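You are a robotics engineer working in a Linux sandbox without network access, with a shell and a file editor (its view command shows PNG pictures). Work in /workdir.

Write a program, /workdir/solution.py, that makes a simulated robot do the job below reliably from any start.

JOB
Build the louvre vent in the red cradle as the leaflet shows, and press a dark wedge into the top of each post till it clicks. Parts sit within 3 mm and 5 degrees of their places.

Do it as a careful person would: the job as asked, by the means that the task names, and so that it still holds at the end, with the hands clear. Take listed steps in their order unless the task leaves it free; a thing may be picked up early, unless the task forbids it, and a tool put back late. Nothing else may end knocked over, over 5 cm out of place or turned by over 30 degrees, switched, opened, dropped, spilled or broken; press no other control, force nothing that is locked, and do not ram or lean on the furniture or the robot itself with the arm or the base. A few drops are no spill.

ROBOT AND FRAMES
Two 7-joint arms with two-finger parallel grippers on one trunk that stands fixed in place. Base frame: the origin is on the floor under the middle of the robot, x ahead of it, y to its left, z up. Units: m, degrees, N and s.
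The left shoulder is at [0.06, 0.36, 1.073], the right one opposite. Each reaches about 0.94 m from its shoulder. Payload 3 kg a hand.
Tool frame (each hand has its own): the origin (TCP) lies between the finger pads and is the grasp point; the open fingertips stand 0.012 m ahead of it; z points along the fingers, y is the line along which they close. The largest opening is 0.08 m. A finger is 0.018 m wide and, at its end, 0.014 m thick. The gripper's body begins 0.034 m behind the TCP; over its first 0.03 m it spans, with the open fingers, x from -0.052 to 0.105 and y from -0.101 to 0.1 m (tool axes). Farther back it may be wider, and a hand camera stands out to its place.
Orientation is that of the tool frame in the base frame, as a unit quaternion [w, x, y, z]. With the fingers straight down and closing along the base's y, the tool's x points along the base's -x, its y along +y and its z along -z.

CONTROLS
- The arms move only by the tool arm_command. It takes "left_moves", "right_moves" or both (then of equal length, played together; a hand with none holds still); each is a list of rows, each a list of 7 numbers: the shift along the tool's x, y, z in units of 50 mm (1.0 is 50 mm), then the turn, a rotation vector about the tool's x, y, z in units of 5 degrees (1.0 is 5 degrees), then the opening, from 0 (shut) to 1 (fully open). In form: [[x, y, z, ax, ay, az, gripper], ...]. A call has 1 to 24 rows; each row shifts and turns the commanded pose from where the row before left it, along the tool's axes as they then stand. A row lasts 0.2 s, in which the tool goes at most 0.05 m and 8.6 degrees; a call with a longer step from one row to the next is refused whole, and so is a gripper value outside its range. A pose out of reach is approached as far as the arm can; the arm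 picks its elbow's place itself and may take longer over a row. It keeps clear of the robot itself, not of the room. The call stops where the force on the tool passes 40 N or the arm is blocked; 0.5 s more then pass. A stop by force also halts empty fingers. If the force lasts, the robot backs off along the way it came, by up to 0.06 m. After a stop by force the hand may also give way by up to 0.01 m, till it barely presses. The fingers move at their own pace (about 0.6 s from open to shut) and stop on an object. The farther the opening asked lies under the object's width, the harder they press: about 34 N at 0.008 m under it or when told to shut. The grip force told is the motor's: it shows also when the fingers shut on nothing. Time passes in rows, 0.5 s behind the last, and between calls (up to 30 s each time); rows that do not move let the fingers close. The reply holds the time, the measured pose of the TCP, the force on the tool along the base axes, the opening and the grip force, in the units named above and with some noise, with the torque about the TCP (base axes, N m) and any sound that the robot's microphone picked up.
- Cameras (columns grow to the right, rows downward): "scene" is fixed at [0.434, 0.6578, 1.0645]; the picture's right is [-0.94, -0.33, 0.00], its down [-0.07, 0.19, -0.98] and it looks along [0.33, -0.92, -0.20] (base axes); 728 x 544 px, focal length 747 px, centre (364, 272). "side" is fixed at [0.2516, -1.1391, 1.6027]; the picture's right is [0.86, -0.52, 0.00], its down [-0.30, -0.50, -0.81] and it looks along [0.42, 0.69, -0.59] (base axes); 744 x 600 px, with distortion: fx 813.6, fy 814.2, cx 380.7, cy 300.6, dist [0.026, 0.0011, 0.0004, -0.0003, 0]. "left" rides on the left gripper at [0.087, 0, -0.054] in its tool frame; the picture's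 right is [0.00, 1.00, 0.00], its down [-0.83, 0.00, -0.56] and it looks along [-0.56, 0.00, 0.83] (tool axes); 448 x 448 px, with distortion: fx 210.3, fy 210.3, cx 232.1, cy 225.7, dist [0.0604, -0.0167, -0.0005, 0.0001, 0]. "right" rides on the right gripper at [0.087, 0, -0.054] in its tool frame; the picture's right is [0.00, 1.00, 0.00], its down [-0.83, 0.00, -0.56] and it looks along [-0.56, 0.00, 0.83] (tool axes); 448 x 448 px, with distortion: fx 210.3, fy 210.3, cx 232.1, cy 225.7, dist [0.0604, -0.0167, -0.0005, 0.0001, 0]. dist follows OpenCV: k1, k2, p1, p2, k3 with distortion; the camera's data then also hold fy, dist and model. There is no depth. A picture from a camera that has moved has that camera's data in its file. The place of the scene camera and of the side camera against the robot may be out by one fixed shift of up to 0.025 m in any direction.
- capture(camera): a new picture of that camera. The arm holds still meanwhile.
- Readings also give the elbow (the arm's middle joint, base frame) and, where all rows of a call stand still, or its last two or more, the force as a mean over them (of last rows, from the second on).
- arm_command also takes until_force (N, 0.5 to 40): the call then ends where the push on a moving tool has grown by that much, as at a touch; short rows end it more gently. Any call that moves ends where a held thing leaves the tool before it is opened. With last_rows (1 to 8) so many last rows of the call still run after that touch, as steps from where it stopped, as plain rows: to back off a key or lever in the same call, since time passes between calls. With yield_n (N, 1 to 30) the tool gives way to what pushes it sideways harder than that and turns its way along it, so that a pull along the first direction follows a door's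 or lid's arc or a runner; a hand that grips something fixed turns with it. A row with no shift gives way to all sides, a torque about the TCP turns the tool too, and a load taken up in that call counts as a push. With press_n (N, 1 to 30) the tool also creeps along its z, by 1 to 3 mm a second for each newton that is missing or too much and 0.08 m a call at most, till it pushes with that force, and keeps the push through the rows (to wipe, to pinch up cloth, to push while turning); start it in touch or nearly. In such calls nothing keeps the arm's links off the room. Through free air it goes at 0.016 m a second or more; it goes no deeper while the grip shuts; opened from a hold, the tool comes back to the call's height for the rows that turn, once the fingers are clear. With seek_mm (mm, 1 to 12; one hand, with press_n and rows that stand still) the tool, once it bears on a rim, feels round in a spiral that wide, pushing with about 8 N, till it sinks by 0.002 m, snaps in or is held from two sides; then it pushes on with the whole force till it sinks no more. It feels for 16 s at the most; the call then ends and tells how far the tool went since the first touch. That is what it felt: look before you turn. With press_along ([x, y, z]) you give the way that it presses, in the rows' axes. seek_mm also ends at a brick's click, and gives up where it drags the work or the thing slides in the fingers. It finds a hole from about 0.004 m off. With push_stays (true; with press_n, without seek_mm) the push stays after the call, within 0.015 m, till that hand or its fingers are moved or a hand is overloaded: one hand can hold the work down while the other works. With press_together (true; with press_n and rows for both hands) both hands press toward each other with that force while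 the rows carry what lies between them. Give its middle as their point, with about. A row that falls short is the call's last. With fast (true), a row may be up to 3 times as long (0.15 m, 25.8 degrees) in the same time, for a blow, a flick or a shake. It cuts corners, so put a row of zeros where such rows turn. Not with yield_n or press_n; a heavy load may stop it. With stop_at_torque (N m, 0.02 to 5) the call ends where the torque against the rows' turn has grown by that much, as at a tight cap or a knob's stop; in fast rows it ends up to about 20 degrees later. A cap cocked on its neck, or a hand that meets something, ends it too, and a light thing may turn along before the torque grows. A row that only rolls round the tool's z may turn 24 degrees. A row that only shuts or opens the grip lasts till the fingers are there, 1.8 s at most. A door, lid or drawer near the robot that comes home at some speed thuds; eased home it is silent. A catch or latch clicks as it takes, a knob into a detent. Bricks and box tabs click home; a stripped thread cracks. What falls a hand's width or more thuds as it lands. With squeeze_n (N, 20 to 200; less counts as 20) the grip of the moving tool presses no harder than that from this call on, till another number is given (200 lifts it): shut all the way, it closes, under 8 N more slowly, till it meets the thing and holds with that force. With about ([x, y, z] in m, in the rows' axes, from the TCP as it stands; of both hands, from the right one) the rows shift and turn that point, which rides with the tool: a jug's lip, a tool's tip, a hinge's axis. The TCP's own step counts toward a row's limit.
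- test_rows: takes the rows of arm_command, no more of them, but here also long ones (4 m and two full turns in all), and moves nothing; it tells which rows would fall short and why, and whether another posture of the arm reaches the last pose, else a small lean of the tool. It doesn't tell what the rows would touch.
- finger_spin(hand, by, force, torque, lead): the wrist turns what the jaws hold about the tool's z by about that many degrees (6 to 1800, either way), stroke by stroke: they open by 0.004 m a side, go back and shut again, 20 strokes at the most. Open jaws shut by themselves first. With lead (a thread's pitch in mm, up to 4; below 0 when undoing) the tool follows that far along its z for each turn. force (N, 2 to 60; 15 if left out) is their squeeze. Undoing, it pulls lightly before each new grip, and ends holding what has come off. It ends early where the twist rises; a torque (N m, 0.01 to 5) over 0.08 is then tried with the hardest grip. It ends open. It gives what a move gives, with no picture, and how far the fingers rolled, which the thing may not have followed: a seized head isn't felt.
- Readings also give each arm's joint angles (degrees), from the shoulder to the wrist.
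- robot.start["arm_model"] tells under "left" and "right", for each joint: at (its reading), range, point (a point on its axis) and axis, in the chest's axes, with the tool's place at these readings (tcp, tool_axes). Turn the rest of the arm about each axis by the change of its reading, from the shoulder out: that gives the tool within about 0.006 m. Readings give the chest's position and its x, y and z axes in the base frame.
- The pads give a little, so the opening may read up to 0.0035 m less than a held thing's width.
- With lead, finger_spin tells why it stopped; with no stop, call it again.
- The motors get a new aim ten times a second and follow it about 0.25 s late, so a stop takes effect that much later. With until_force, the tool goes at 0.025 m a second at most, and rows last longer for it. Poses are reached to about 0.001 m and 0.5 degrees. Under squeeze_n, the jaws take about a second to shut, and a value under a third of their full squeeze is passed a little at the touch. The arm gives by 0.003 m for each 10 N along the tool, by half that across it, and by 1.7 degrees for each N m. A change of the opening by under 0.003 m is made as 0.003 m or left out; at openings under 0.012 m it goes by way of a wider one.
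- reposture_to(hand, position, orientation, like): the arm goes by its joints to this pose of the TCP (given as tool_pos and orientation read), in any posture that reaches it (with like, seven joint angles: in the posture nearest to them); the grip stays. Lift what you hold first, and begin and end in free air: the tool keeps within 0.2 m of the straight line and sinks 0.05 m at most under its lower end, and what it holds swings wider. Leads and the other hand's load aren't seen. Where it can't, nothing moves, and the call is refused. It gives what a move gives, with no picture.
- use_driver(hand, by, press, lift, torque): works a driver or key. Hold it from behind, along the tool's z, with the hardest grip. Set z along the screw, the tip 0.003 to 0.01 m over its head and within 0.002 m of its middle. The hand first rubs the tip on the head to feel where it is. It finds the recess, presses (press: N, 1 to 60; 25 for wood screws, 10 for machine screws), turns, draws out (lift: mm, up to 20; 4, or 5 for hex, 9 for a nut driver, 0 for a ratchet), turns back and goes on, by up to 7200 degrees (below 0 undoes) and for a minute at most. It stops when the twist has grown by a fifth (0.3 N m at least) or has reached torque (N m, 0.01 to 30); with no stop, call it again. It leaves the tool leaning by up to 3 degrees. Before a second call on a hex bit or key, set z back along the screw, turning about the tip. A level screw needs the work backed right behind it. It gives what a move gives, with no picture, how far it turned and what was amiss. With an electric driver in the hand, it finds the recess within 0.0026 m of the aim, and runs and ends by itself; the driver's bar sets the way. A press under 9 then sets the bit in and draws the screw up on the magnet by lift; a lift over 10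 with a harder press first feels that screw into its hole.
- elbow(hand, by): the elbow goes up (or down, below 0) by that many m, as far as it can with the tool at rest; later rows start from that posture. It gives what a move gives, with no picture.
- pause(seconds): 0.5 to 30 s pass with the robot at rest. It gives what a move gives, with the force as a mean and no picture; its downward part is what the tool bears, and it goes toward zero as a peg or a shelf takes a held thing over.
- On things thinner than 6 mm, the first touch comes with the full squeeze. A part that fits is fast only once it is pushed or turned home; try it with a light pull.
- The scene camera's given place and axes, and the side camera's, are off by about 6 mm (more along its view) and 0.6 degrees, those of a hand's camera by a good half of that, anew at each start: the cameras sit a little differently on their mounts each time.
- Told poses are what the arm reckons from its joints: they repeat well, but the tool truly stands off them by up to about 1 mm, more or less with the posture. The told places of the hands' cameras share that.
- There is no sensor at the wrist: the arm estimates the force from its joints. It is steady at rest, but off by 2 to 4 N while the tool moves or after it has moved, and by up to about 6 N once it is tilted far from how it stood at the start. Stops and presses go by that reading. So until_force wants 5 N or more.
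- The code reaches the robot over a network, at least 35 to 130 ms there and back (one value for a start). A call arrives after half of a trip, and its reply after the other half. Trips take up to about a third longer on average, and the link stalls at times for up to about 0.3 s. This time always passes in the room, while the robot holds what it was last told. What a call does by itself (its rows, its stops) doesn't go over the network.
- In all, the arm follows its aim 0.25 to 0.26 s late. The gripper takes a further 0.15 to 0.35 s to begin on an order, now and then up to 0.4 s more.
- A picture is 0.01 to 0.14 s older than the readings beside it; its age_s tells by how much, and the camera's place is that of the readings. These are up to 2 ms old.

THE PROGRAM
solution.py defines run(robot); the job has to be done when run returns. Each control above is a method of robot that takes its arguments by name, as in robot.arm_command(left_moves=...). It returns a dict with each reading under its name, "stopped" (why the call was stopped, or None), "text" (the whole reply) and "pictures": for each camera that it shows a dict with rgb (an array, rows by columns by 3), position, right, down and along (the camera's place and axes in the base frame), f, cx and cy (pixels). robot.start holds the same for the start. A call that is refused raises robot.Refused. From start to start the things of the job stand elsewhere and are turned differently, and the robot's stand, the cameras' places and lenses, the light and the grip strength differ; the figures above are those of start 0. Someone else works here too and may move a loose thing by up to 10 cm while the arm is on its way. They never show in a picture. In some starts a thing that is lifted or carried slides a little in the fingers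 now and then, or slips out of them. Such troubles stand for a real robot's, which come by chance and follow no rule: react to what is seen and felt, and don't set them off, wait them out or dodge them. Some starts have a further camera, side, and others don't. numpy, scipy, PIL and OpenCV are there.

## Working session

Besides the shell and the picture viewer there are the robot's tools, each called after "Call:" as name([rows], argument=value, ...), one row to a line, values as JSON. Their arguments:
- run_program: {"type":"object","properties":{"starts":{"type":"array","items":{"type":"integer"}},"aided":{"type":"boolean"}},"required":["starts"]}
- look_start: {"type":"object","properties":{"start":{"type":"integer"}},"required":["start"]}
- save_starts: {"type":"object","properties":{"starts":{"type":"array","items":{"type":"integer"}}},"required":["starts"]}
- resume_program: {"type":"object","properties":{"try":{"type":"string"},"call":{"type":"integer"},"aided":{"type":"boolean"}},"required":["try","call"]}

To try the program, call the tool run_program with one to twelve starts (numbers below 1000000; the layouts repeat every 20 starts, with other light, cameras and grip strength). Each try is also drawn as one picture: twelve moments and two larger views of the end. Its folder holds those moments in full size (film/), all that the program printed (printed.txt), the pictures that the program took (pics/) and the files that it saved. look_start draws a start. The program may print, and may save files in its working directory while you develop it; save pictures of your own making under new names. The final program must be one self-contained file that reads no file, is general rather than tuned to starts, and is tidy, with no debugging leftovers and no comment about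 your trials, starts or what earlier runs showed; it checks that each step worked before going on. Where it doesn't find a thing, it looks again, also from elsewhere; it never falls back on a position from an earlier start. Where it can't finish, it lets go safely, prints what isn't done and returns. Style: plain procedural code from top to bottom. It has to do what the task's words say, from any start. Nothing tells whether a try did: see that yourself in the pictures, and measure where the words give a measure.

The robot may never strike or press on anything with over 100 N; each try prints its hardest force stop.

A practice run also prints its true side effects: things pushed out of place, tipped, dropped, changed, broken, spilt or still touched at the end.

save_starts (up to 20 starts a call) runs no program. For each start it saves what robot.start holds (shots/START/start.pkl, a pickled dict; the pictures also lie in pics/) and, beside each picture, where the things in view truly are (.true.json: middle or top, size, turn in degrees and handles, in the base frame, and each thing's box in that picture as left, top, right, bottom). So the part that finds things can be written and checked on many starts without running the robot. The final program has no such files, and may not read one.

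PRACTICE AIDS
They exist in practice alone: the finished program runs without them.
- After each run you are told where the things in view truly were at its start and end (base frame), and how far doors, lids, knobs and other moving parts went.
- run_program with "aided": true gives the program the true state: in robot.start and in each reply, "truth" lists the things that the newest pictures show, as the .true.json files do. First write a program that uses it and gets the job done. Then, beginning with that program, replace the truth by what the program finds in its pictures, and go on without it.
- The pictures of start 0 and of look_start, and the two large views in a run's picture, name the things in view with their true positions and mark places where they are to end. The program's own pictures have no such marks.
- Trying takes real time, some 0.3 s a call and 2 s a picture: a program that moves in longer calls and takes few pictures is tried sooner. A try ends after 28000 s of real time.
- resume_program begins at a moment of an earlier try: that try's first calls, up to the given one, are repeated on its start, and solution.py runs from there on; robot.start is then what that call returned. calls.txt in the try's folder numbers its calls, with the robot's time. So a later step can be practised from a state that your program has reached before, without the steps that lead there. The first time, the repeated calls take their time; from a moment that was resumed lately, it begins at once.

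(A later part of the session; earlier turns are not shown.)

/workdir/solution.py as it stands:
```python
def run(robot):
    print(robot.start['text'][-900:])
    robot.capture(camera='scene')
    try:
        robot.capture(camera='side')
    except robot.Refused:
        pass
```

Call:
resume_program(try="060_start419", call=150)

```text
start 419: the program ran to its end; ended at 337 s after 2 calls; force stops 0; side effects: lv post1 is still touched; picture: runs/061_start419/film.png
truly, at the start (base frame, m): red vent cradle middle [0.736, -0.228, 0.755], turned 65.0 degrees; dark bottom rail middle [0.779, -0.474, 0.762], turned -5.0 degrees; light top rail middle [0.772, -0.558, 0.759], turned -5.0 degrees; pale slat middle [0.765, 0.201, 0.804], turned -47.0 degrees; pale slat middle [0.764, 0.157, 0.804], turned -47.0 degrees; pale slat middle [0.762, 0.113, 0.804], turned -47.0 degrees; pale slat middle [0.761, 0.069, 0.804], turned -47.0 degrees; pale slat middle [0.759, 0.025, 0.804], turned -47.0 degrees; tenoned post middle [0.685, 0.206, 0.812], turned -92.0 degrees; tenoned post middle [0.679, 0.026, 0.812], turned -92.0 degrees; dark wedge middle [0.683, 0.141, 0.773], turned -92.0 degrees; dark wedge middle [0.681, 0.091, 0.773], turned -92.0 degrees; slat rack middle [0.722, 0.115, 0.754], turned -92.0 degrees
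truly, at the end (base frame, m): red vent cradle middle [0.736, -0.228, 0.755], turned 65.0 degrees; dark bottom rail middle [0.736, -0.228, 0.773], turned 65.0 degrees; light top rail middle [0.772, -0.558, 0.759], turned -5.0 degrees; pale slat middle [0.707, -0.29, 0.825], turned -70.0 degrees; pale slat middle [0.722, -0.259, 0.825], turned -70.0 degrees; pale slat middle [0.75, -0.197, 0.825], turned -70.0 degrees; pale slat middle [0.765, -0.167, 0.825], turned 110.0 degrees; pale slat middle [0.841, 0.021, 0.743], turned -139.0 degrees; tenoned post middle [0.686, 0.205, 0.812], turned -92.0 degrees; tenoned post middle [0.682, 0.024, 0.814], turned -91.0 degrees; dark wedge middle [0.683, 0.141, 0.773], turned -92.0 degrees; dark wedge middle [0.682, 0.091, 0.773], turned -92.0 degrees; slat rack middle [0.722, 0.114, 0.754], turned -92.0 degrees; louvre vent leaflet middle [1.005, -0.176, 0.873], turned -99.0 degrees; bush board middle [0.88, 0.065, 0.451], turned -90.0 degrees; right letter board middle [0.87, 0.27, 0.444], turned -90.0 degrees
rist_torque: [0.13, 0.06, 0.07]
left_opening: 0.0
left_gripper_force: 29.1
left_joint angles: [19.1, 74.9, 8.8, 48.6, -24.2, 39.0, -143.2]
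left_elbow: [0.364, 0.2409, 1.076]
right_tool_pos: [0.4709, -0.4493, 1.0806]
right_orientation: [-0.002, 0.002, 1.0, -0.001]
right_wrist_force: [1.1, 0.2, 1.0]
right_wrist_torque: [-0.03, 0.22, 0.0]
right_opening: 0.0622
right_gripper_force: 0.2
right_joint angles: [-22.4, -22.8, 9.4, 140.6, 4.0, 62.0, -15.4]
right_elbow: [0.0211, -0.3301, 1.396]
left joints allow a turn about the tool's z of: [70.0, -280.0]
the left forearm leant on something, up to 46 N
chest position: [0.0004, 0.0002, 1.0731]
chest axes: [[1.0, 0.0, -0.0002], [0.0, 1.0, 0.0], [0.0002, 0.0, 1.0]]
hardest press of base, trunk or arm so far: 46 N
stops so far: 1
stopped in row 7 (left hand): the arm was blocked (forearm on something outside); the commanded pose is now the measured one
```

```bash
cd /workdir; wc -l src/*; cat dev/conf.py; cat build.sh; cat src/3_plan*
```

```text
  307 src/1_shapes.py
  351 src/2_vision.py
  267 src/3_plan.py
  178 src/4_move.py
  224 src/5_track.py
  360 src/6_job.py
 1687 total


DROP = {'post': 0.3, 'slat': 0.12, 'wedge': 0.5, 'top rail': 0.3, 'bottom rail': 0.2}
DROPRISE = {}
JOG = (0.03, 0.03, 0, 0.8, 0.8, 0.8)
MAXDROPS = 5
DROPROWS = {'wedge': (1, 3), 'post': (2, 4), 'slat': (2, 4)}
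SEED = 7
FRONT = 0.605
ORIGINS = []
FLIP = []
FORCE = []
NUDGE = []
RESUME = None
STOP_AFTER = None
#!/bin/bash
cd /workdir; cat src/[1-9]_*.py > solution.py
[ "$1" = final ] || cat dev/conf.py dev/debug.py >> solution.py
python3 -c "exec(open('/workdir/solution.py').read())" && wc -l solution.py


# ---------------------------------------------------------------- choosing grips and routes

DOWN = np.diag([-1.0, 1, -1, 1])
FULL_STRETCH = 0.712  # from the shoulder to the wrist
SYMMETRY = np.array([at(), at(yaw=180)])
PRECARIOUS = 40  # the cost of standing a part on the bench between two grips
BINDING = 90  # that of leaving a post in the rail, which can hang on its tenon when it is lifted again
BENCH_SPOTS = [at(x, y) for x in (0.05, 0.09, 0.14, 0.20, 0.26) for y in (0, 0.05, -0.05, 0.1, -0.1)]  # from its edge


def grips(yaw, width, points, leans, cost):
    """Grips as (tool pose in the part's frame, width, cost). A lean below 0 lowers the hand's camera."""
    return [(at(*point) @ at(yaw=yaw + flip) @ DOWN @ frame(turn=(0, lean, 0)), width,
             cost + (point[0] / 0.04) ** 2 + (lean / (20 if lean > 0 else 28)) ** 2)
            for point in points for flip in (0, 180) for lean in leans]


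def side_grips(yaw, width, places, leans):
    """Grips across a part, with the fingertips just short of its middle plane."""
    return [(at(z=z, yaw=yaw + flip) @ DOWN @ frame(turn=(0, lean, 0))
             @ at(z=-0.013 - 0.009 * abs(np.tan(np.radians(lean - 90)))),
             width, 2 * (lean > 0) + ((abs(lean) - 90) / 20) ** 2 + ((z - places[0]) / 0.025) ** 2)
            for z in places for flip in (0, 180) for lean in leans]


def tumbled_grips(name, thickness):
    """Grips on a rail that lies on one of its edges or upside down."""
    on_edge = grips(0, thickness, [(x, 0, 0.018) for x in (-0.05, 0, 0.05)], (-8, 0, 15, 30), 0)
    upturned = grips(0, 0.044, [(x, 0, thickness + 0.001) for x in (-0.04, 0, 0.04)], (15, 28, 40), 0)
    turns = frame((0, 0, thickness / 2), [(90, 0, 0), (-90, 0, 0)])
    return ([(turn @ pose, *rest) for pose, *rest in on_edge for turn in turns]
            + [(END_OVER_END[name] @ pose, *rest) for pose, *rest in upturned])


LEANS = (-44, -36, -28, -20, -12, 0, 12, 20, 28, 36)
ALONG_RAIL = (-0.06, -0.04, -0.02, 0, 0.02, 0.04, 0.06)

# Grips from above, with which a part can be seated.
GRIPS = {
    'bottom rail': grips(0, 0.044, [(x, 0, 0.026) for x in ALONG_RAIL], (-8, 0), 0)
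    + grips(0, 0.044, [(x, 0, 0.029) for x in ALONG_RAIL], (15, 30, 40), 0),
    'top rail': grips(0, 0.044, [(x, 0, 0.018) for x in ALONG_RAIL], (-8, 0), 0)
    + grips(0, 0.044, [(x, 0, 0.021) for x in ALONG_RAIL], (-8, 0, 15, 30, 40), 0.5),
    'slat': grips(90, 0.04, [(0, 0, 0.104)], LEANS, 0) + grips(0, 0.006, [(0, 0, 0.105)], LEANS, 0.5),
    'post': grips(0, 0.044, [(0, 0, 0.094)], LEANS, 0) + grips(0, 0.022, [(0, 0, 0.115)], LEANS, 0.5)
    + grips(90, 0.014, [(0, 0, 0.115)], LEANS, 0.7),
    'wedge': grips(0, 0.02, [(0, 0, 0.032)], LEANS + (44, 52), 0) + grips(90, 0.0066, [(0, 0, 0.032)], LEANS, 25),
}

# Grips on a part that does not stand upright; it is then held upright for the other hand to take.
SIDE_LEANS = (-45, -60, -75, -90, -105, -120, 75, 90, 105, 120, 135)
SIDE_GRIPS = {
    'slat': side_grips(90, 0.04, (0.045, 0.06, 0.025, 0.008), SIDE_LEANS)
    + side_grips(0, 0.006, (0.045, 0.06, 0.025, 0.008), SIDE_LEANS),
    'post': side_grips(0, 0.044, (0.05, 0.03), SIDE_LEANS) + side_grips(90, 0.026, (0.05, 0.03), SIDE_LEANS),
    'wedge': side_grips(0, 0.02, (0.008,), SIDE_LEANS[2:]) + side_grips(90, 0.0045, (0.008,), SIDE_LEANS[2:]),
    'bottom rail': tumbled_grips('bottom rail', 0.026),
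    'top rail': tumbled_grips('top rail', 0.02),
}


def posture(hand, tools):
    """With the elbow up: the arm's stretch, the bend of its wrist and the roll of its last joint."""
    z = tools[..., :3, 2]
    line = tools[..., :3, 3] - 0.207 * z - hands[hand]['shoulder']
    forearm = line
    for _ in range(3):
        offset = unit(forearm - z * dot(forearm, z))
        stretch = norm(line - 0.088 * offset, axis=-1, keepdims=True)
        ahead = unit(line - 0.088 * offset)
        droop = np.arccos(np.clip((stretch ** 2 + 0.0476) / (0.7856 * stretch), -1, 1)) + 0.211
        forearm = ahead * np.cos(droop) - unit((0, 0, 1) - ahead * ahead[..., 2:]) * np.sin(droop)
    roll = np.degrees(np.arctan2(dot(offset, tools[..., :3, 1]), -dot(offset, tools[..., :3, 0])))
    roll = ((-roll if hand == 'left' else roll) + 225) % 360 - 225
    return stretch[..., 0], np.degrees(np.arccos(np.clip(dot(forearm, z), -1, 1)))[..., 0], roll[..., 0]


def strain(hand, tools):
    """The cost of holding the tool in these poses; infinite where the arm can't."""
    stretch, bend, roll = posture(hand, tools)
    cost = (np.maximum(stretch - 0.69, 0) / 0.02) ** 2 + (np.maximum(35 - bend, 0) / 15) ** 2 + 0.3 * (roll / 180) ** 2
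    cost += (np.maximum(abs(roll + 45) - 135, 0) / 12) ** 2
    able = (stretch < FULL_STRETCH) & (stretch > 0.3) & (bend > 12) & (bend < 150) & (abs(roll + 45) < 157)
    return np.where(able, cost, np.inf)


def sky(but=()):
    """The height above which a hand and its load pass over everything except the leaflet."""
    return heights(blocks_of(fixed_things([*but, 'leaflet'])))[1].max(initial=bench['top'] + 0.13) + 0.018


def rate(hand, name, part, choices, around):
    """For a part in this pose: the cost of each grip, and how wide the fingers can open there."""
    tools = part @ np.array([grip[0] for grip in choices])
    rise = max(0, sky([name]) - heights(part @ SHAPES[kind(name)]['blocks'])[0].min())
    cost = np.maximum(strain(hand, tools), strain(hand, at(z=rise) @ tools)) + [grip[2] for grip in choices]
    cost[tools[:, 2, 2] > -0.6] = np.inf
    for pose in [pose for failed, pose in setbacks if failed == hand]:
        cost += 8 * ((norm((tools - pose)[:, :3, 3], axis=1) < 0.015) & (norm(turn_of(inv(pose) @ tools), axis=1) < 10))
    openings = np.zeros(len(tools))
    able = np.nonzero(np.isfinite(cost))[0]
    if len(able):
        spares = np.array([0.011, 0.006, 0.003])
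        wide = np.array([choices[i][1] for i in able])[:, None] + 2 * spares
        fingers = np.array([tools[i] @ FINGERS[round(opening * 1000)] for i, row in zip(able, wide) for opening in row])
        tight = crowding(clearance(fingers, around), 0.002).reshape(-1, 3) + 0.002 / spares
        cost[able] += tight.min(1) + crowding(clearance(tools[able, None] @ HAND_BLOCKS, around) - 0.002, 0.005)
        openings[able] = np.minimum(wide[np.arange(len(able)), tight.argmin(1)], 0.08)
    return cost, openings


def crowding(gap, scale):
    return np.where(gap > 0.0003, scale / np.maximum(gap, 0.0003), np.inf)


def seat_pose(seat, name):
    """A seat is a holder and the number of its hole, or 'bench' and the number of a spot to stand on."""
    holder, number = seat
    if holder == 'bench':
        return at(bench['front'], 0, bench['top']) @ BENCH_SPOTS[number]
    return pose_of(holder) @ SEATS[kind(holder), kind(name)][0][number]


def occupant(seat, name):
    """The part of this one's kind that sits in the seat, if any."""
    for other in family(seat[0]):
        if kind(other) == kind(name) and norm(pose_of(other)[:2, 3] - seat_pose(seat, name)[:2, 3]) < 0.012:
            return other


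def free_seats(name):
    holders = [holder for holder in where if (kind(holder), kind(name)) in SEATS and root_of(holder) in FIXTURES]
    seats = [(holder, i) for holder in holders for i in range(len(SEATS[kind(holder), kind(name)][0]))]
    return [seat for seat in seats if occupant(seat, name) is None]


def free_spots(name):
    spots = [('bench', i) for i in range(len(BENCH_SPOTS))]
    bodies = np.array([seat_pose(spot, name) for spot in spots])[:, None] @ SHAPES[kind(name)]['blocks']
    return [spot for spot, gap in zip(spots, clearance(bodies, blocks_of(fixed_things([name])))) if gap > 0.025][:3]


def self_clear(name, choices):
    """Those grips in which the part stays clear of the hand's body."""
    bodies = np.array([grip[0] for grip in choices])[:, None] @ HAND_BLOCKS
    return [grip for grip, gap in zip(choices, clearance(bodies, SHAPES[kind(name)]['blocks'])) if gap > 0.003]


def ways(name, goal):
    """The seats open to a part, the cost from each on to the goal, and the cost through each by hand and grip."""
    choices, around = self_clear(name, GRIPS[kind(name)]), obstacles([name])
    seats = [goal] + [seat for seat in free_seats(name) if seat != goal] + free_spots(name)
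    costs = np.array([[[rate(hand, name, seat_pose(seat, name) @ twin, choices, around)[0] for twin in SYMMETRY]
                       for hand in hands] for seat in seats]).min(2)
    stops = {'bench': PRECARIOUS, 'bottom rail': BINDING if kind(name) == 'post' else 5}
    hop = (costs[:, None] + costs[None]).min((2, 3)) + [[stops.get(holder, 5)] for holder, _ in seats]
    togo = np.r_[0 if occupant(goal, name) in (None, name) else np.inf, np.full(len(seats) - 1, np.inf)]
    for _ in range(3):
        togo = np.minimum(togo, (hop + togo).min(1))
    return seats, togo, costs + togo[:, None, None]


def retreat(tools):
    """The two poses by which a hand draws back from a part that it has handed over, without sinking far."""
    back = tools @ at(z=-0.03)
    return back, frame(-0.14 * unit(np.minimum(tools[..., :3, 2], (1, 1, 0)))) @ back


def offering(hand, grip, around):
    """The cost and the pose of the tool that holds a part upright, in a side grip, for the other hand to take."""
    grip = grip @ frame(turn=(0, max(0, 40 - np.degrees(np.arccos(grip[2, 2]))), 0))  # a wrist can't point straight up
    height, across = sky() + max(0.1, -heights(grip @ WRIST)[0] - 0.05), -np.sign(hands[hand]['shoulder'][1])
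    places = [(0.63, y * across, height) for y in (0, 0.07, 0.14)]
    tools = np.concatenate([frame(place, np.arange(24)[:, None] * (0, 0, 15)) for place in places]) @ grip
    way = np.stack([tools, *retreat(tools)], 1)
    cost = strain(hand, way).max(1) + crowding(clearance(way @ WRIST, around), 0.01)
    cost += 6 - 6 * unit(tools[:, :2, 2]) @ (0.34, 0.94 * across) + 4 * across * tools[:, 1, 3]
    return cost.min(), tools[cost.argmin()]


def surroundings(name):
    """All that the fingers must keep clear of when they take a part."""
    giver = where[name][0]
    if giver not in hands:
        return obstacles([name])
    return np.concatenate([obstacles([name]), hand_blocks(giver), [pose_of(giver) @ WRIST]])


def best_grip(name, goal):
    """The cost of a part's cheapest way to its goal seat, and the hand and the grip that it begins with."""
    choices, around, giver = self_clear(name, GRIPS[kind(name)]), surroundings(name), where[name][0]
    onward, options = ways(name, goal)[2], []
    ends = [np.eye(4)] + [END_OVER_END['slat']] * (kind(name) == 'slat' and giver is None)
    for (h, hand), end in itertools.product(enumerate(hands), ends):
        if hand != giver:
            cost = rate(hand, name, pose_of(name) @ end, choices, around)[0] + onward[:, h].min(0)
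            options += [(total, hand, grip, end) for total, grip in zip(cost, choices)]
        if giver is None:
            sides = SIDE_GRIPS[kind(name)]
            cost = rate(hand, name, pose_of(name) @ end, sides, around)[0]
            cost += 8 + min(onward[:, 1 - h].min(), PRECARIOUS + onward.min())
            options += [(total + offering(hand, grip[0], around)[0], hand, grip, end)
                        for total, grip in zip(cost, sides) if np.isfinite(total)]
    cost, hand, grip, end = min(options, key=itemgetter(0))
    where[name] = giver, where[name][1] @ end
    return cost, hand, grip


def best_seat(name, goal):
    """For a part as it is held: the cost of its cheapest way, and that way's first seat, twin pose and opening."""
    hand, held = where[name]
    seats, togo, _ = ways(name, goal)
    grip, options = (inv(held), hands[hand]['width'], 0), []
    for (seat, onward), twin in itertools.product(zip(seats, togo), SYMMETRY):
        cost, opening = rate(hand, name, seat_pose(seat, name) @ twin, [grip], obstacles())
        options.append((cost[0] + onward, seat, twin, opening[0]))
    return min(options, key=itemgetter(0))


def touches(name):
    """The easiest ways to set shut fingertips on top of a part: their cost, the hand and the tool's pose."""
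    body, around, options = blocks_of([name])[0], obstacles([name]), []
    stances = np.array([at(yaw=yaw) @ DOWN @ frame(turn=(0, lean, 0)) @ at(0.009 * np.sign(lean), 0, -0.012)
                        for yaw in range(0, 360, 30) for lean in (0, -20, 20, -36, 36, -48, 48, 60)])
    for share in (0, 0.4, -0.4, 0.8, -0.8):
        point = body[:3, 3] + share * body[:3, norm(body[:3, :3], axis=0).argmax()]
        tools = at(z=1 / abs(inv(body)[:3, 2]).max()) @ frame(point) @ stances
        cost = crowding(clearance(tools[:, None] @ FINGERS[0], around), 0.002) + 3 * share ** 2 + 3 + 3 * tools[:, 2, 2]
        cost += crowding(clearance(tools[:, None] @ HAND_BLOCKS, around) - 0.002, 0.01)
        for hand in hands:
            total = cost + np.maximum(strain(hand, tools), strain(hand, at(z=sky() - point[2]) @ tools))
            options += [(total[i], hand, tools[i]) for i in np.argsort(total)[:4] if np.isfinite(total[i])]
    return options


def best_drag(name):
    """For a loose part that no grip reaches: a hand, and the poses between which it drags the part toward reach."""
    part, body, middle, around = pose_of(name), blocks_of([name]), middle_of(name)[:3, 3], obstacles([name])
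    floor, bulk = heights(body)[0].min(), np.concatenate([FINGERS[0], HAND_BLOCKS])
    starts, leaning, best = touches(name), abs(part[2, :3]).max() < 0.995, (np.inf, None)

    def awkwardness(step):
        remote = 60 + 200 * min(norm((moved(step, middle) - state['shoulder'])[:2]) for state in hands.values())
        return min(remote, *(rate(hand, name, step @ part, SIDE_GRIPS[kind(name)], around)[0].min() for hand in hands))

    bar = awkwardness(np.eye(4))
    lengths = np.arange(10 if 'rail' in name else 56) * 0.005  # a rail can take the board under it along
    for heading in range(0, 360, 5):
        steps = frame(lengths[:, None] * at(yaw=heading)[:3, 0])
        gaps = clearance(at(z=0.003) @ steps[:, None] @ body, around)
        climb = np.maximum(min(gaps[0], 0) - gaps, 0)  # a leaning part can slide a little way up what it leans on
        free = (np.diff(climb, prepend=0) < 0.002) & (climb < (0.02 if leaning else 0.001))
        free &= borne(middle[:2] + steps[:, :2, 3], floor - 0.006, around)
        free &= steps[:, 0, 3] >= min(0, bench['front'] + 0.04 - middle[0])
        steps[:, 2, 3] = climb
        ends = [awkwardness(step) for step in steps[:np.cumprod(free).sum():3]]
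        cost, count = min(((max(pair) + 0.3 * i + 500 * climb[:3 * i + 3].max(), 3 * i + 3)
                           for i, pair in enumerate(zip(ends, ends[1:]))), default=(np.inf, 0))
        for effort, hand, tool in starts if cost < bar else ():
            if cost + effort < best[0]:
                way = steps[:count] @ tool
                total = cost + effort + strain(hand, way[-1])
                total += crowding(clearance(way[:, None] @ bulk, around).min(), 0.002)
                best = min(best, (total, (hand, way[0], way[-1])), key=itemgetter(0))
    return best[1]
```

```bash
cd /workdir; cat src/4_move*; cat src/1_shapes*
```

```text
# ---------------------------------------------------------------- moving and looking

def note(reply):
    """Take over the readings of a reply."""
    for hand, state in hands.items():
        w, x, y, z = reply[hand + '_orientation']
        pose = frame(reply[hand + '_tool_pos'])
        pose[:3, :3] = Rotation.from_quat([x, y, z, w]).as_matrix()
        where[hand] = None, pose
        state['opening'], state['force'] = reply[hand + '_opening'], np.array(reply[hand + '_wrist_force'])
        state['joints'] = reply[hand + '_joint angles']
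    if reply.get('heard'):
        sounds.append(str(reply['heard']))
    for hand, state in hands.items():
        dropped = all(words in str(reply.get('stopped')) for words in (hand + ' hand', 'left the tool'))
        for name in load_of(hand):
            if dropped or state['opening'] < max(state['width'] - 0.005, state['width'] / 2):
                lose(name)
                raise Trouble(f'the {kind(name)} has slipped out of the fingers')
    return reply


def lose(name):
    """Note that a thing is not where it was thought to be; it is likely to lie below there."""
    lost.add(name)
    if kind(name) not in (*FIXTURES, 'slat'):
        end_for_end[name] = 0
    if where[name][0] is not None:
        where[name] = None, at(*middle_of(name)[:2, 3], bench['top'])


def other_than(hand):
    return 'left' if hand == 'right' else 'right'


def load_of(hand):
    return family(hand)[1:]


def follow(robot, hand, poses, pace=0.049, **options):
    """Move the tool through the poses; the reply of the last call."""
    rows, last = [], pose_of(hand)
    for pose in poses:
        shift, turn = (inv(last) @ pose)[:3, 3], turn_of(inv(last) @ pose)
        count = int(max(norm(shift) / pace, norm(turn) / 8.5)) + 1
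        for i in range(count):
            step = shift @ frame(turn=turn * i / count)[:3, :3]
            rows.append(np.r_[step / count / 0.05, turn / count / 5, hands[hand]['aperture'] / 0.08].tolist())
        last = pose
    for first in range(0, len(rows), 24):
        reply = note(robot.arm_command(**{hand + '_moves': rows[first:first + 24]}, **options))
        if reply['stopped']:
            break
    return reply


def miss(pose, goal):
    """The distance and the angle between two poses."""
    return norm(pose[:3, 3] - goal[:3, 3]), norm(turn_of(inv(pose) @ goal))


def move(robot, hand, poses, **options):
    """Move through free air to the last of the poses, and check the arrival."""
    for _ in range(2):
        stopped = follow(robot, hand, poses, **options)['stopped']
        if stopped:
            setbacks.append((hand, poses[-1]))
            lost.update({'cradle', 'rack'} & set(where))
            raise Trouble(f'the {hand} hand was stopped: {stopped}')
        distance, angle = miss(pose_of(hand), poses[-1])
        if distance < 0.005 and angle < 2:
            return
        poses = poses[-1:]
    setbacks.append((hand, poses[-1]))
    raise Trouble(f'the {hand} arm fell short')


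def creep(robot, hand, poses, force=7):
    """Move slowly through the poses until something is touched; whether it was."""
    for rest in (poses, poses[-1:], poses[-1:]):
        if follow(robot, hand, rest, pace=0.004, until_force=force)['stopped']:
            return True
        if miss(pose_of(hand), poses[-1])[0] < 0.004:
            break
    return False


def set_fingers(robot, hand, aperture):
    hands[hand]['aperture'] = min(aperture, 0.08)
    return note(robot.arm_command(**{hand + '_moves': [[0, 0, 0, 0, 0, 0, hands[hand]['aperture'] / 0.08]]}))


def bulk_of(hand):
    """The blocks of a hand and its load, in the tool frame."""
    return inv(pose_of(hand)) @ np.concatenate([hand_blocks(hand), blocks_of(load_of(hand))])


def raised(hand, pose, height):
    """The pose lifted until the hand and its load are above the height."""
    return at(z=max(0, height - heights(pose @ bulk_of(hand))[0].min())) @ pose


def swing_and_yaw(pose):
    swing = aimed((0, 0, 0), -pose[:3, 2])
    level = inv(swing) @ pose @ DOWN
    return turn_of(swing), np.degrees(np.arctan2(level[1, 0], level[0, 0]))


def travel(robot, hand, goal, height=0.0):
    """Go up, over everything and down to the goal, turning the way that the last joint allows."""
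    start, height = pose_of(hand), max(height, sky())
    (swing, yaw), (last_swing, last_yaw) = swing_and_yaw(start), swing_and_yaw(goal)
    first, last = raised(hand, start, height), raised(hand, goal, height)
    routes = []
    for turn in (last_yaw - yaw + 180) % 360 - 180 + np.array([0, 360, -360]):
        count = int(max(miss(first, last)[0] / 0.046, np.hypot(turn, norm(last_swing - swing)) / 8)) + 2
        share = np.linspace(0, 1, count)[:, None]
        way = frame(first[:3, 3] + share * (last - first)[:3, 3], swing + share * (last_swing - swing))
        way = way @ frame(turn=(yaw + share * turn) * (0, 0, 1)) @ DOWN
        routes.append((abs(np.diff(posture(hand, way)[2])).max() > 120, count, way))
    way = [raised(hand, pose, height) for pose in min(routes, key=itemgetter(0, 1))[2]]
    leaflet, bulk = blocks_of(name for name in where if name == 'leaflet'), bulk_of(hand)
    for pose in way[1:-1]:
        while posture(hand, pose)[0] > FULL_STRETCH or clearance(pose @ bulk[None], leaflet)[0] < 0.02:
            pose[:2, 3] += 0.005 * unit(hands[hand]['shoulder'][:2] - pose[:2, 3])
    ends = [pose for pose, end in ((way[0], start),) if miss(pose, end)[0] > 0.002]
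    move(robot, hand, ends + way[1:] + [goal] * int(miss(way[-1], goal)[0] > 0.002))


def park(robot, hand):
    """Take a hand out of the other's way, and unwind its shoulder if that has turned far."""
    state = hands[hand]
    rest = at(0.47, state['shoulder'][1] * 1.25, 1.08) @ DOWN
    if miss(pose_of(hand), rest)[0] > 0.03:
        travel(robot, hand, rest)
    if max(abs(state['joints'][0]), abs(state['joints'][2])) > 45:
        unwind(robot, hand, rest)


def unwind(robot, hand, pose):
    """Go to a pose in free air by the joints, in a posture like that at the start."""
    x, y, z, w = Rotation.from_matrix(pose[:3, :3]).as_quat()
    try:
        note(robot.reposture_to(hand=hand, position=pose[:3, 3].tolist(), orientation=[w, x, y, z],
                                like=hands[hand]['home']))
    except robot.Refused:
        note(robot.elbow(hand=hand, by=0.2))


def let_go(robot, hand):
    """Fingers that have lost a part may have shut on it anew: lower it till it bears on something, and open them."""
    set_fingers(robot, hand, 0)
    if hands[hand]['opening'] > 0.002:
        creep(robot, hand, [at(z=bench['top'] - heights(hand_blocks(hand))[0].min()) @ pose_of(hand)])
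        set_fingers(robot, hand, hands[hand]['opening'] + 0.012)


def back_off(robot):
    """Lift both hands clear of everything; an arm whose shoulder or wrist has turned over is unwound at the side."""
    for hand, state in hands.items():
        if state['aperture'] == 0 and not load_of(hand):
            let_go(robot, hand)
        overturned = abs(state['joints'][0]) > 100 or state['joints'][1] < -45 or abs(state['joints'][4]) > 158
        clear = raised(hand, pose_of(hand), sky())
        if miss(pose_of(hand), clear)[0] > 0.002:
            follow(robot, hand, [clear], pace=0.02)
        if overturned:
            aside = at(0.47, state['shoulder'][1] * 1.25, 1.1) @ DOWN
            follow(robot, hand, [raised(hand, at(*aside[:2, 3] - clear[:2, 3]) @ clear, sky() + 0.06)])
            unwind(robot, hand, aside)
        else:
            note(robot.elbow(hand=hand, by=0.2))


def look(robot, hand):
    return develop(robot.capture(camera=hand)['pictures'][hand], hand)
"""Build the louvre vent in the red cradle and wedge its posts.

Things are found by fitting their edges to pictures from the hand cameras. Each part is
carried from seat to seat, by way of a free seat or the other hand where one grip won't do.
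Poses are 4 x 4 matrices, lengths are in metres and angles in degrees.
"""
import itertools
from operator import itemgetter

import cv2
import numpy as np
from numpy.linalg import inv, norm
from scipy.spatial.transform import Rotation


class Trouble(Exception):
    """A step did not work."""


# ---------------------------------------------------------------- geometry

ZENITH = np.array([0.8, 0, 50])


def frame(shift=(0, 0, 0), turn=(0, 0, 0)):
    """Pose (or poses) from a shift and a rotation vector."""
    shift, turn = np.broadcast_arrays(np.asarray(shift, float), np.asarray(turn, float))
    pose = np.zeros(shift.shape[:-1] + (4, 4))
    pose[..., :3, :3] = Rotation.from_rotvec(np.radians(turn)).as_matrix()
    pose[..., :3, 3] = shift
    pose[..., 3, 3] = 1
    return pose


def at(x=0, y=0, z=0, yaw=0):
    return frame((x, y, z), (0, 0, yaw))


def turn_of(pose):
    return np.degrees(Rotation.from_matrix(pose[..., :3, :3]).as_rotvec())


def moved(pose, points):
    return points @ pose[:3, :3].T + pose[:3, 3]


def unit(vectors):
    return vectors / (norm(vectors, axis=-1, keepdims=True) + 1e-12)


def dot(a, b):
    return (a * b).sum(-1, keepdims=True)


def aimed(point, direction):
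    """A pose at the point with its z along the direction."""
    pose = frame(point)
    pose[:3, :3] = Rotation.align_vectors([direction], [(0, 0, 1)])[0].as_matrix()
    return pose


def block(length, width, bottom, top, x=0, y=0):
    """A block is the matrix that maps the cube from -1 to 1 onto it."""
    return at(x, y, (bottom + top) / 2) @ np.diag([length / 2, width / 2, (top - bottom) / 2, 1])


def heights(blocks):
    """Lowest and highest z of each block."""
    half = abs(blocks[..., 2, :3]).sum(-1)
    return blocks[..., 2, 3] - half, blocks[..., 2, 3] + half


def clearance(bodies, around):
    """Least gap between each body (a set of blocks) and the obstacles; below 0 they overlap."""
    least = np.full(len(bodies), 0.05)
    own, other = bodies[:, :, None], around[None, None]
    spans = abs(own[..., :3, :3]).sum(-1) + abs(other[..., :3, :3]).sum(-1)
    body, i, j = np.nonzero((abs(own[..., :3, 3] - other[..., :3, 3]) < spans + 0.05).all(-1))
    a, b = bodies[body, i], around[j]
    sides = np.concatenate([a[:, :3, :3], b[:, :3, :3]], 2)
    edges = unit(sides.transpose(0, 2, 1))
    crossed = np.cross(edges[:, :3, None], edges[:, None, 3:]).reshape(-1, 9, 3)
    axes = unit(np.concatenate([edges, crossed + 1e-6], 1))
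    apart = abs(axes @ (a - b)[:, :3, 3:])[..., 0] - abs(axes @ sides).sum(-1)
    np.minimum.at(least, body, apart.max(1))
    return least


def hidden(eye, points, blocks):
    """Which points lie behind a block, seen from the eye."""
    size = norm(blocks[:, :3, :3], axis=1)
    axes = blocks[:, :3, :3] / size[:, None]
    start = (eye - blocks[:, None, :3, 3]) @ axes
    ray = (points - eye) @ axes + 1e-12
    a, b = (-size[:, None] + 0.0003 - start) / ray, (size[:, None] - 0.0003 - start) / ray
    enter, leave = np.minimum(a, b).max(2), np.maximum(a, b).min(2)
    return ((enter < leave) & (enter < 1) & (leave > 0)).any(0)


def borne(places, levels, blocks):
    """At which places (x, y) a block reaches higher than the level."""
    return hidden(ZENITH, np.c_[places, np.broadcast_to(levels, len(places))], blocks)


# ---------------------------------------------------------------- the things of the job
# Each shape has its origin in the middle of its foot, with x along a rail.

CORNERS = np.array([[1, 1], [-1, 1], [-1, -1], [1, -1]]) / 2


def ring(length, width, z, pose=np.eye(4)):
    corners = moved(pose, np.c_[CORNERS * (length, width), [z] * 4])
    return [(corners[i], corners[i - 1]) for i in range(4)]


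def uprights(length, width, bottom, top):
    return [((x, y, bottom), (x, y, top)) for x, y in CORNERS * (length, width)]


def cage(length, width, bottom, top):
    return ring(length, width, bottom) + ring(length, width, top) + uprights(length, width, bottom, top)


def marks_of(edges):
    """Closely spaced marks on the edges, and the run of edge that each stands for."""
    marks, runs = [], []
    for a, b in np.array(edges, float):
        count = max(1, round(norm(b - a) / 0.002))
        marks += [a + (b - a) * (i + 0.5) / count for i in range(count)]
        runs += [(b - a) / count] * count
    return np.array(marks), np.array(runs)


def shape(edges, blocks, colours):
    """Marks on the edges, blocks for the bulk, and coloured spots on the blocks' faces."""
    marks, runs = marks_of(edges)
    spots, tints = [], []
    for body, colour in zip(blocks, colours):
        counts = np.clip(norm(body[:3, :3], axis=0) // 0.0025, 1, 6)
        for axis, side in itertools.product(range(3), (-1, 1)):
            grid = [[side] if k == axis else (np.arange(n) * 2 + 1) / n - 1 for k, n in enumerate(counts)]
            face = moved(body, np.array(list(itertools.product(*grid))))
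            spots += list(face)
            tints += [list(COLOURS).index(colour)] * len(face)
    return {'marks': marks, 'runs': runs, 'blocks': np.array(blocks),
            'spots': np.array(spots), 'tints': np.array(tints)}


# Log red/green, log blue/green and log brightness, each less that of the bench's green; then their spreads.
COLOURS = {
    'red': ((1.00, 0.10, -0.20), (0.16, 0.07, 0.40)),
    'white': ((0.24, 0.12, 0.25), (0.06, 0.05, 0.40)),
    'grey': ((0.20, 0.16, -0.30), (0.05, 0.04, 0.40)),
    'walnut': ((0.51, -0.03, -0.80), (0.08, 0.06, 0.33)),
    'brown': ((0.52, -0.05, -0.70), (0.08, 0.08, 0.62)),
    'beech': ((0.50, -0.05, -0.10), (0.06, 0.05, 0.38)),
    'pale': ((0.38, -0.08, -0.10), (0.05, 0.05, 0.40)),
}

PITCH = 0.034
SLOTS = [at(PITCH * i, yaw=45) for i in range(-2, 3)]
MORTISES = [at(-0.113), at(0.113)]
RACK_SLOTS = [at(0.044 * i, 0.04, yaw=45) for i in range(-2, 3)]
RACK_MORTISES = [at(-0.09, -0.04), at(0.09, -0.04)]
RACK_NOTCHES = [at(-0.025, -0.04), at(0.025, -0.04)]
LEAN = frame(turn=(-27, 0, 0))


def holes(length, width, z, poses):
    return [edge for pose in poses for edge in ring(length, width, z, pose)]


SHAPES = {
    'cradle': shape(
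        cage(0.31, 0.12, 0, 0.02) + ring(0.308, 0.084, 0.03) + ring(0.308, 0.084, 0.02)[1::2]
        + ring(0.272, 0.045, 0.02),
        [block(0.31, 0.12, 0, 0.02)] + [block(0.308, 0.0185, 0.02, 0.0295, y=y) for y in (-0.0327, 0.0327)]
        + [block(0.017, 0.047, 0.02, 0.0295, x=x) for x in (-0.1455, 0.1455)],
        ['white'] + ['red'] * 4),
    'rack': shape(
        ring(0.236, 0.136, 0.029) + uprights(0.236, 0.136, 0.009, 0.029) + ring(0.24, 0.14, 0)
        + holes(0.0412, 0.007, 0.0285, RACK_SLOTS) + holes(0.0148, 0.0227, 0.0285, RACK_MORTISES)
        + holes(0.0052, 0.021, 0.0285, RACK_NOTCHES),
        [block(0.236, 0.136, 0, 0.0285)], ['grey']),
    'bottom rail': shape(
        cage(0.27, 0.044, 0, 0.026) + holes(0.04, 0.0061, 0.0247, SLOTS) + holes(0.0144, 0.0218, 0.0247, MORTISES),
        [block(0.27, 0.044, 0, 0.0247)], ['walnut']),
    'top rail': shape(
        cage(0.27, 0.044, 0, 0.02) + holes(0.0406, 0.0066, 0.02, SLOTS) + holes(0.0144, 0.0224, 0.02, MORTISES)
        + holes(0.0406, 0.0066, 0, SLOTS) + holes(0.0144, 0.0224, 0, MORTISES),
        [block(0.27, 0.044, 0, 0.02)], ['beech']),
    'slat': shape(cage(0.04, 0.006, 0.0004, 0.1096), [block(0.04, 0.006, 0, 0.11)], ['pale']),
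    'post': shape(
        cage(0.026, 0.044, 0.017, 0.097) + ring(0.0132, 0.0212, 0.0004) + uprights(0.014, 0.022, 0, 0.017)
        + ring(0.0132, 0.0212, 0.1206)[::2] + uprights(0.014, 0.022, 0.097, 0.121)
        + uprights(0.0044, 0.022, 0.107, 0.121),
        [block(0.026, 0.044, 0.017, 0.097), block(0.014, 0.022, 0, 0.12)], ['beech', 'beech']),
    'wedge': shape(
        ring(0.0066, 0.02, 0.032) + ring(0.0024, 0.02, 0)
        + [((x * 0.0024, y * 0.02, 0), (x * 0.0066, y * 0.02, 0.032)) for x, y in CORNERS],
        [block(0.0026, 0.02, 0, 0.016), block(0.0046, 0.02, 0.016, 0.032)], ['brown', 'brown']),
    'leaflet': shape(
        np.delete(ring(0.42, 0.18, 0, LEAN @ at(z=0.09) @ frame(turn=(90, 0, 0))), 1, 0),
        [LEAN @ block(0.42, 0.002, 0, 0.18, y=0.001), LEAN @ block(0.42, 0.002, 0.18, 0.297, y=0.001)], ['white']),
}

# For a holder and a kind of part: the seats, and how deep the part goes in.
SEATS = {
    ('cradle', 'bottom rail'): ([at(z=0.02)], 0.010),
    ('bottom rail', 'slat'): ([at(z=0.010) @ hole for hole in SLOTS], 0.016),
    ('bottom rail', 'post'): ([at(z=0.009) @ hole for hole in MORTISES], 0.017),
    ('bottom rail', 'top rail'): ([at(z=0.106)], 0.024),
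    ('top rail', 'wedge'): ([at(z=0.010) @ hole for hole in MORTISES], 0.014),
    ('rack', 'slat'): ([at(z=0.009) @ hole for hole in RACK_SLOTS], 0.020),
    ('rack', 'post'): ([at(z=0.012) @ hole for hole in RACK_MORTISES], 0.017),
    ('rack', 'wedge'): ([at(z=0.017) @ hole for hole in RACK_NOTCHES], 0.012),
}

# The ways in which a small part can lie loose or lean, and those in which a rail can come to lie.
RESTS = {'post': [(0, 90, 0), (90, 0, 0), (0, 0, 0), (0, 55, 0), (55, 0, 0), (0, 20, 0), (20, 0, 0)],
         'slat': [(90, 0, 0), (0, 90, 0), (65, 0, 0), (40, 0, 0), (15, 0, 0), (0, 55, 0), (0, 20, 0),
                  (87.75, -23.5, 23.5), (80.9, -46.7, 46.7)],
         'wedge': [(0, 86.3, 0), (0, 0, 0), (0, 180, 0), (90, 0, 0), (0, 45, 0)]}
RAIL_RESTS = [(roll, 0, 0) for roll in (0, 45, 90, 135, 180)]
END_OVER_END = {part: frame((0, 0, height), (0, 180, 0)) for part, height in (
    ('slat', 0.11), ('post', 0.114), ('wedge', 0.032), ('bottom rail', 0.026), ('top rail', 0.02))}
LEVELS = (0, 0, 0.02, 0.0295, 0.0295, 0.046, 0.146)  # heights over the bench on which a loose part can come to rest
FIXTURES = ('cradle', 'rack', 'leaflet')  # these stand level on the bench

# Both fingers in the tool frame, for each opening in millimetres, and the rest of the hand.
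FINGER = np.array([block(0.018, 0.014, -0.0065, 0.012, y=0.007), block(0.022, 0.022, -0.036, -0.023, y=0.015),
                   frame((0, 0.0175, -0.0145), (32, 0, 0)) @ block(0.02, 0.008, -0.012, 0.012)])
FINGERS = [np.concatenate([at(yaw=yaw) @ at(y=opening / 2000) @ FINGER for yaw in (0, 180)]) for opening in range(84)]
HAND_BLOCKS = np.array([
    block(0.05, 0.206, -0.06, -0.035), block(0.064, 0.206, -0.13, -0.06),
    block(0.028, 0.06, -0.10, -0.06, x=-0.042), block(0.12, 0.12, -0.27, -0.12),
    block(0.05, 0.02, -0.11, -0.06, x=0.055), block(0.048, 0.04, -0.088, -0.042, x=0.094)])
BEFORE_LENS = 8  # so many of a hand's blocks, fingers first, can hide things from its own camera
WRIST = block(0.17, 0.17, -0.27, -0.108)  # with all that stands out from it

# The outlines of the black pads as a hand's camera sees them, with the fingers fully open.
PAD_EDGES = np.array([
    ((9.4, 41.0, 9.2), (9.4, 48.3, 9.2)), ((9.4, 48.8, -4.0), (9.4, 48.8, 8.2)), ((9.4, 53.6, -4.0), (9.4, 53.6, 8.2)),
    ((8.4, 48.8, -5.0), (-8.6, 48.5, -5.0)), ((-9.6, 41.5, -5.0), (-9.6, 48.3, -5.0))]) / 1000


# ---------------------------------------------------------------- where things are

where = {}  # name: (holder or None, pose in the holder's frame); the hands are holders too
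hands = {}  # name: its last readings and its camera's calibration
bench = {'top': 0.74, 'doubt': 0.003, 'front': 0.5}
origins = []  # the places on the bench where the rails lay at first
lost = set()  # things that have to be looked for
end_for_end = {}  # parts that may have tumbled: the evidence so far that their top is where it is thought to be
setbacks = []  # (hand, tool pose) where a grip or an insertion failed
misfits = []  # the part of each insertion that failed
sounds = []  # all that the microphone has heard
clicked = set()  # wedges that were pressed home


def kind(name):
    return name.rstrip(' 12345')


def pose_of(name):
    holder, pose = where[name]
    return pose if holder is None else pose_of(holder) @ pose


def root_of(name):
    holder = where[name][0]
    return name if holder is None else root_of(holder)


def family(name):
    """The thing and all that it holds."""
    return [name] + [member for other in where if where[other][0] == name for member in family(other)]


def known(but=()):
    return [name for name in where if name not in but and root_of(name) not in lost]


def put(name, holder, pose):
    where[name] = holder, pose if holder is None else inv(pose_of(holder)) @ pose


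def middle_of(name):
    """The thing's own axes, set in the middle of its bulk."""
    return pose_of(name) @ frame(SHAPES[kind(name)]['marks'].mean(0))


def blocks_of(names):
    blocks = [pose_of(name) @ SHAPES[kind(name)]['blocks'] for name in names if name not in hands]
    return np.concatenate(blocks + [np.zeros((0, 4, 4))])


def fixed_things(but=()):
    return [name for name in known(but) if root_of(name) not in hands]


def obstacles(but=()):
    return np.concatenate([blocks_of(fixed_things(but)), [block(1, 2.4, 0, bench['top'], bench['front'] + 0.5)]])


def hand_blocks(hand):
    return pose_of(hand) @ np.concatenate([FINGERS[max(0, round(hands[hand]['opening'] * 1000))], HAND_BLOCKS])
```

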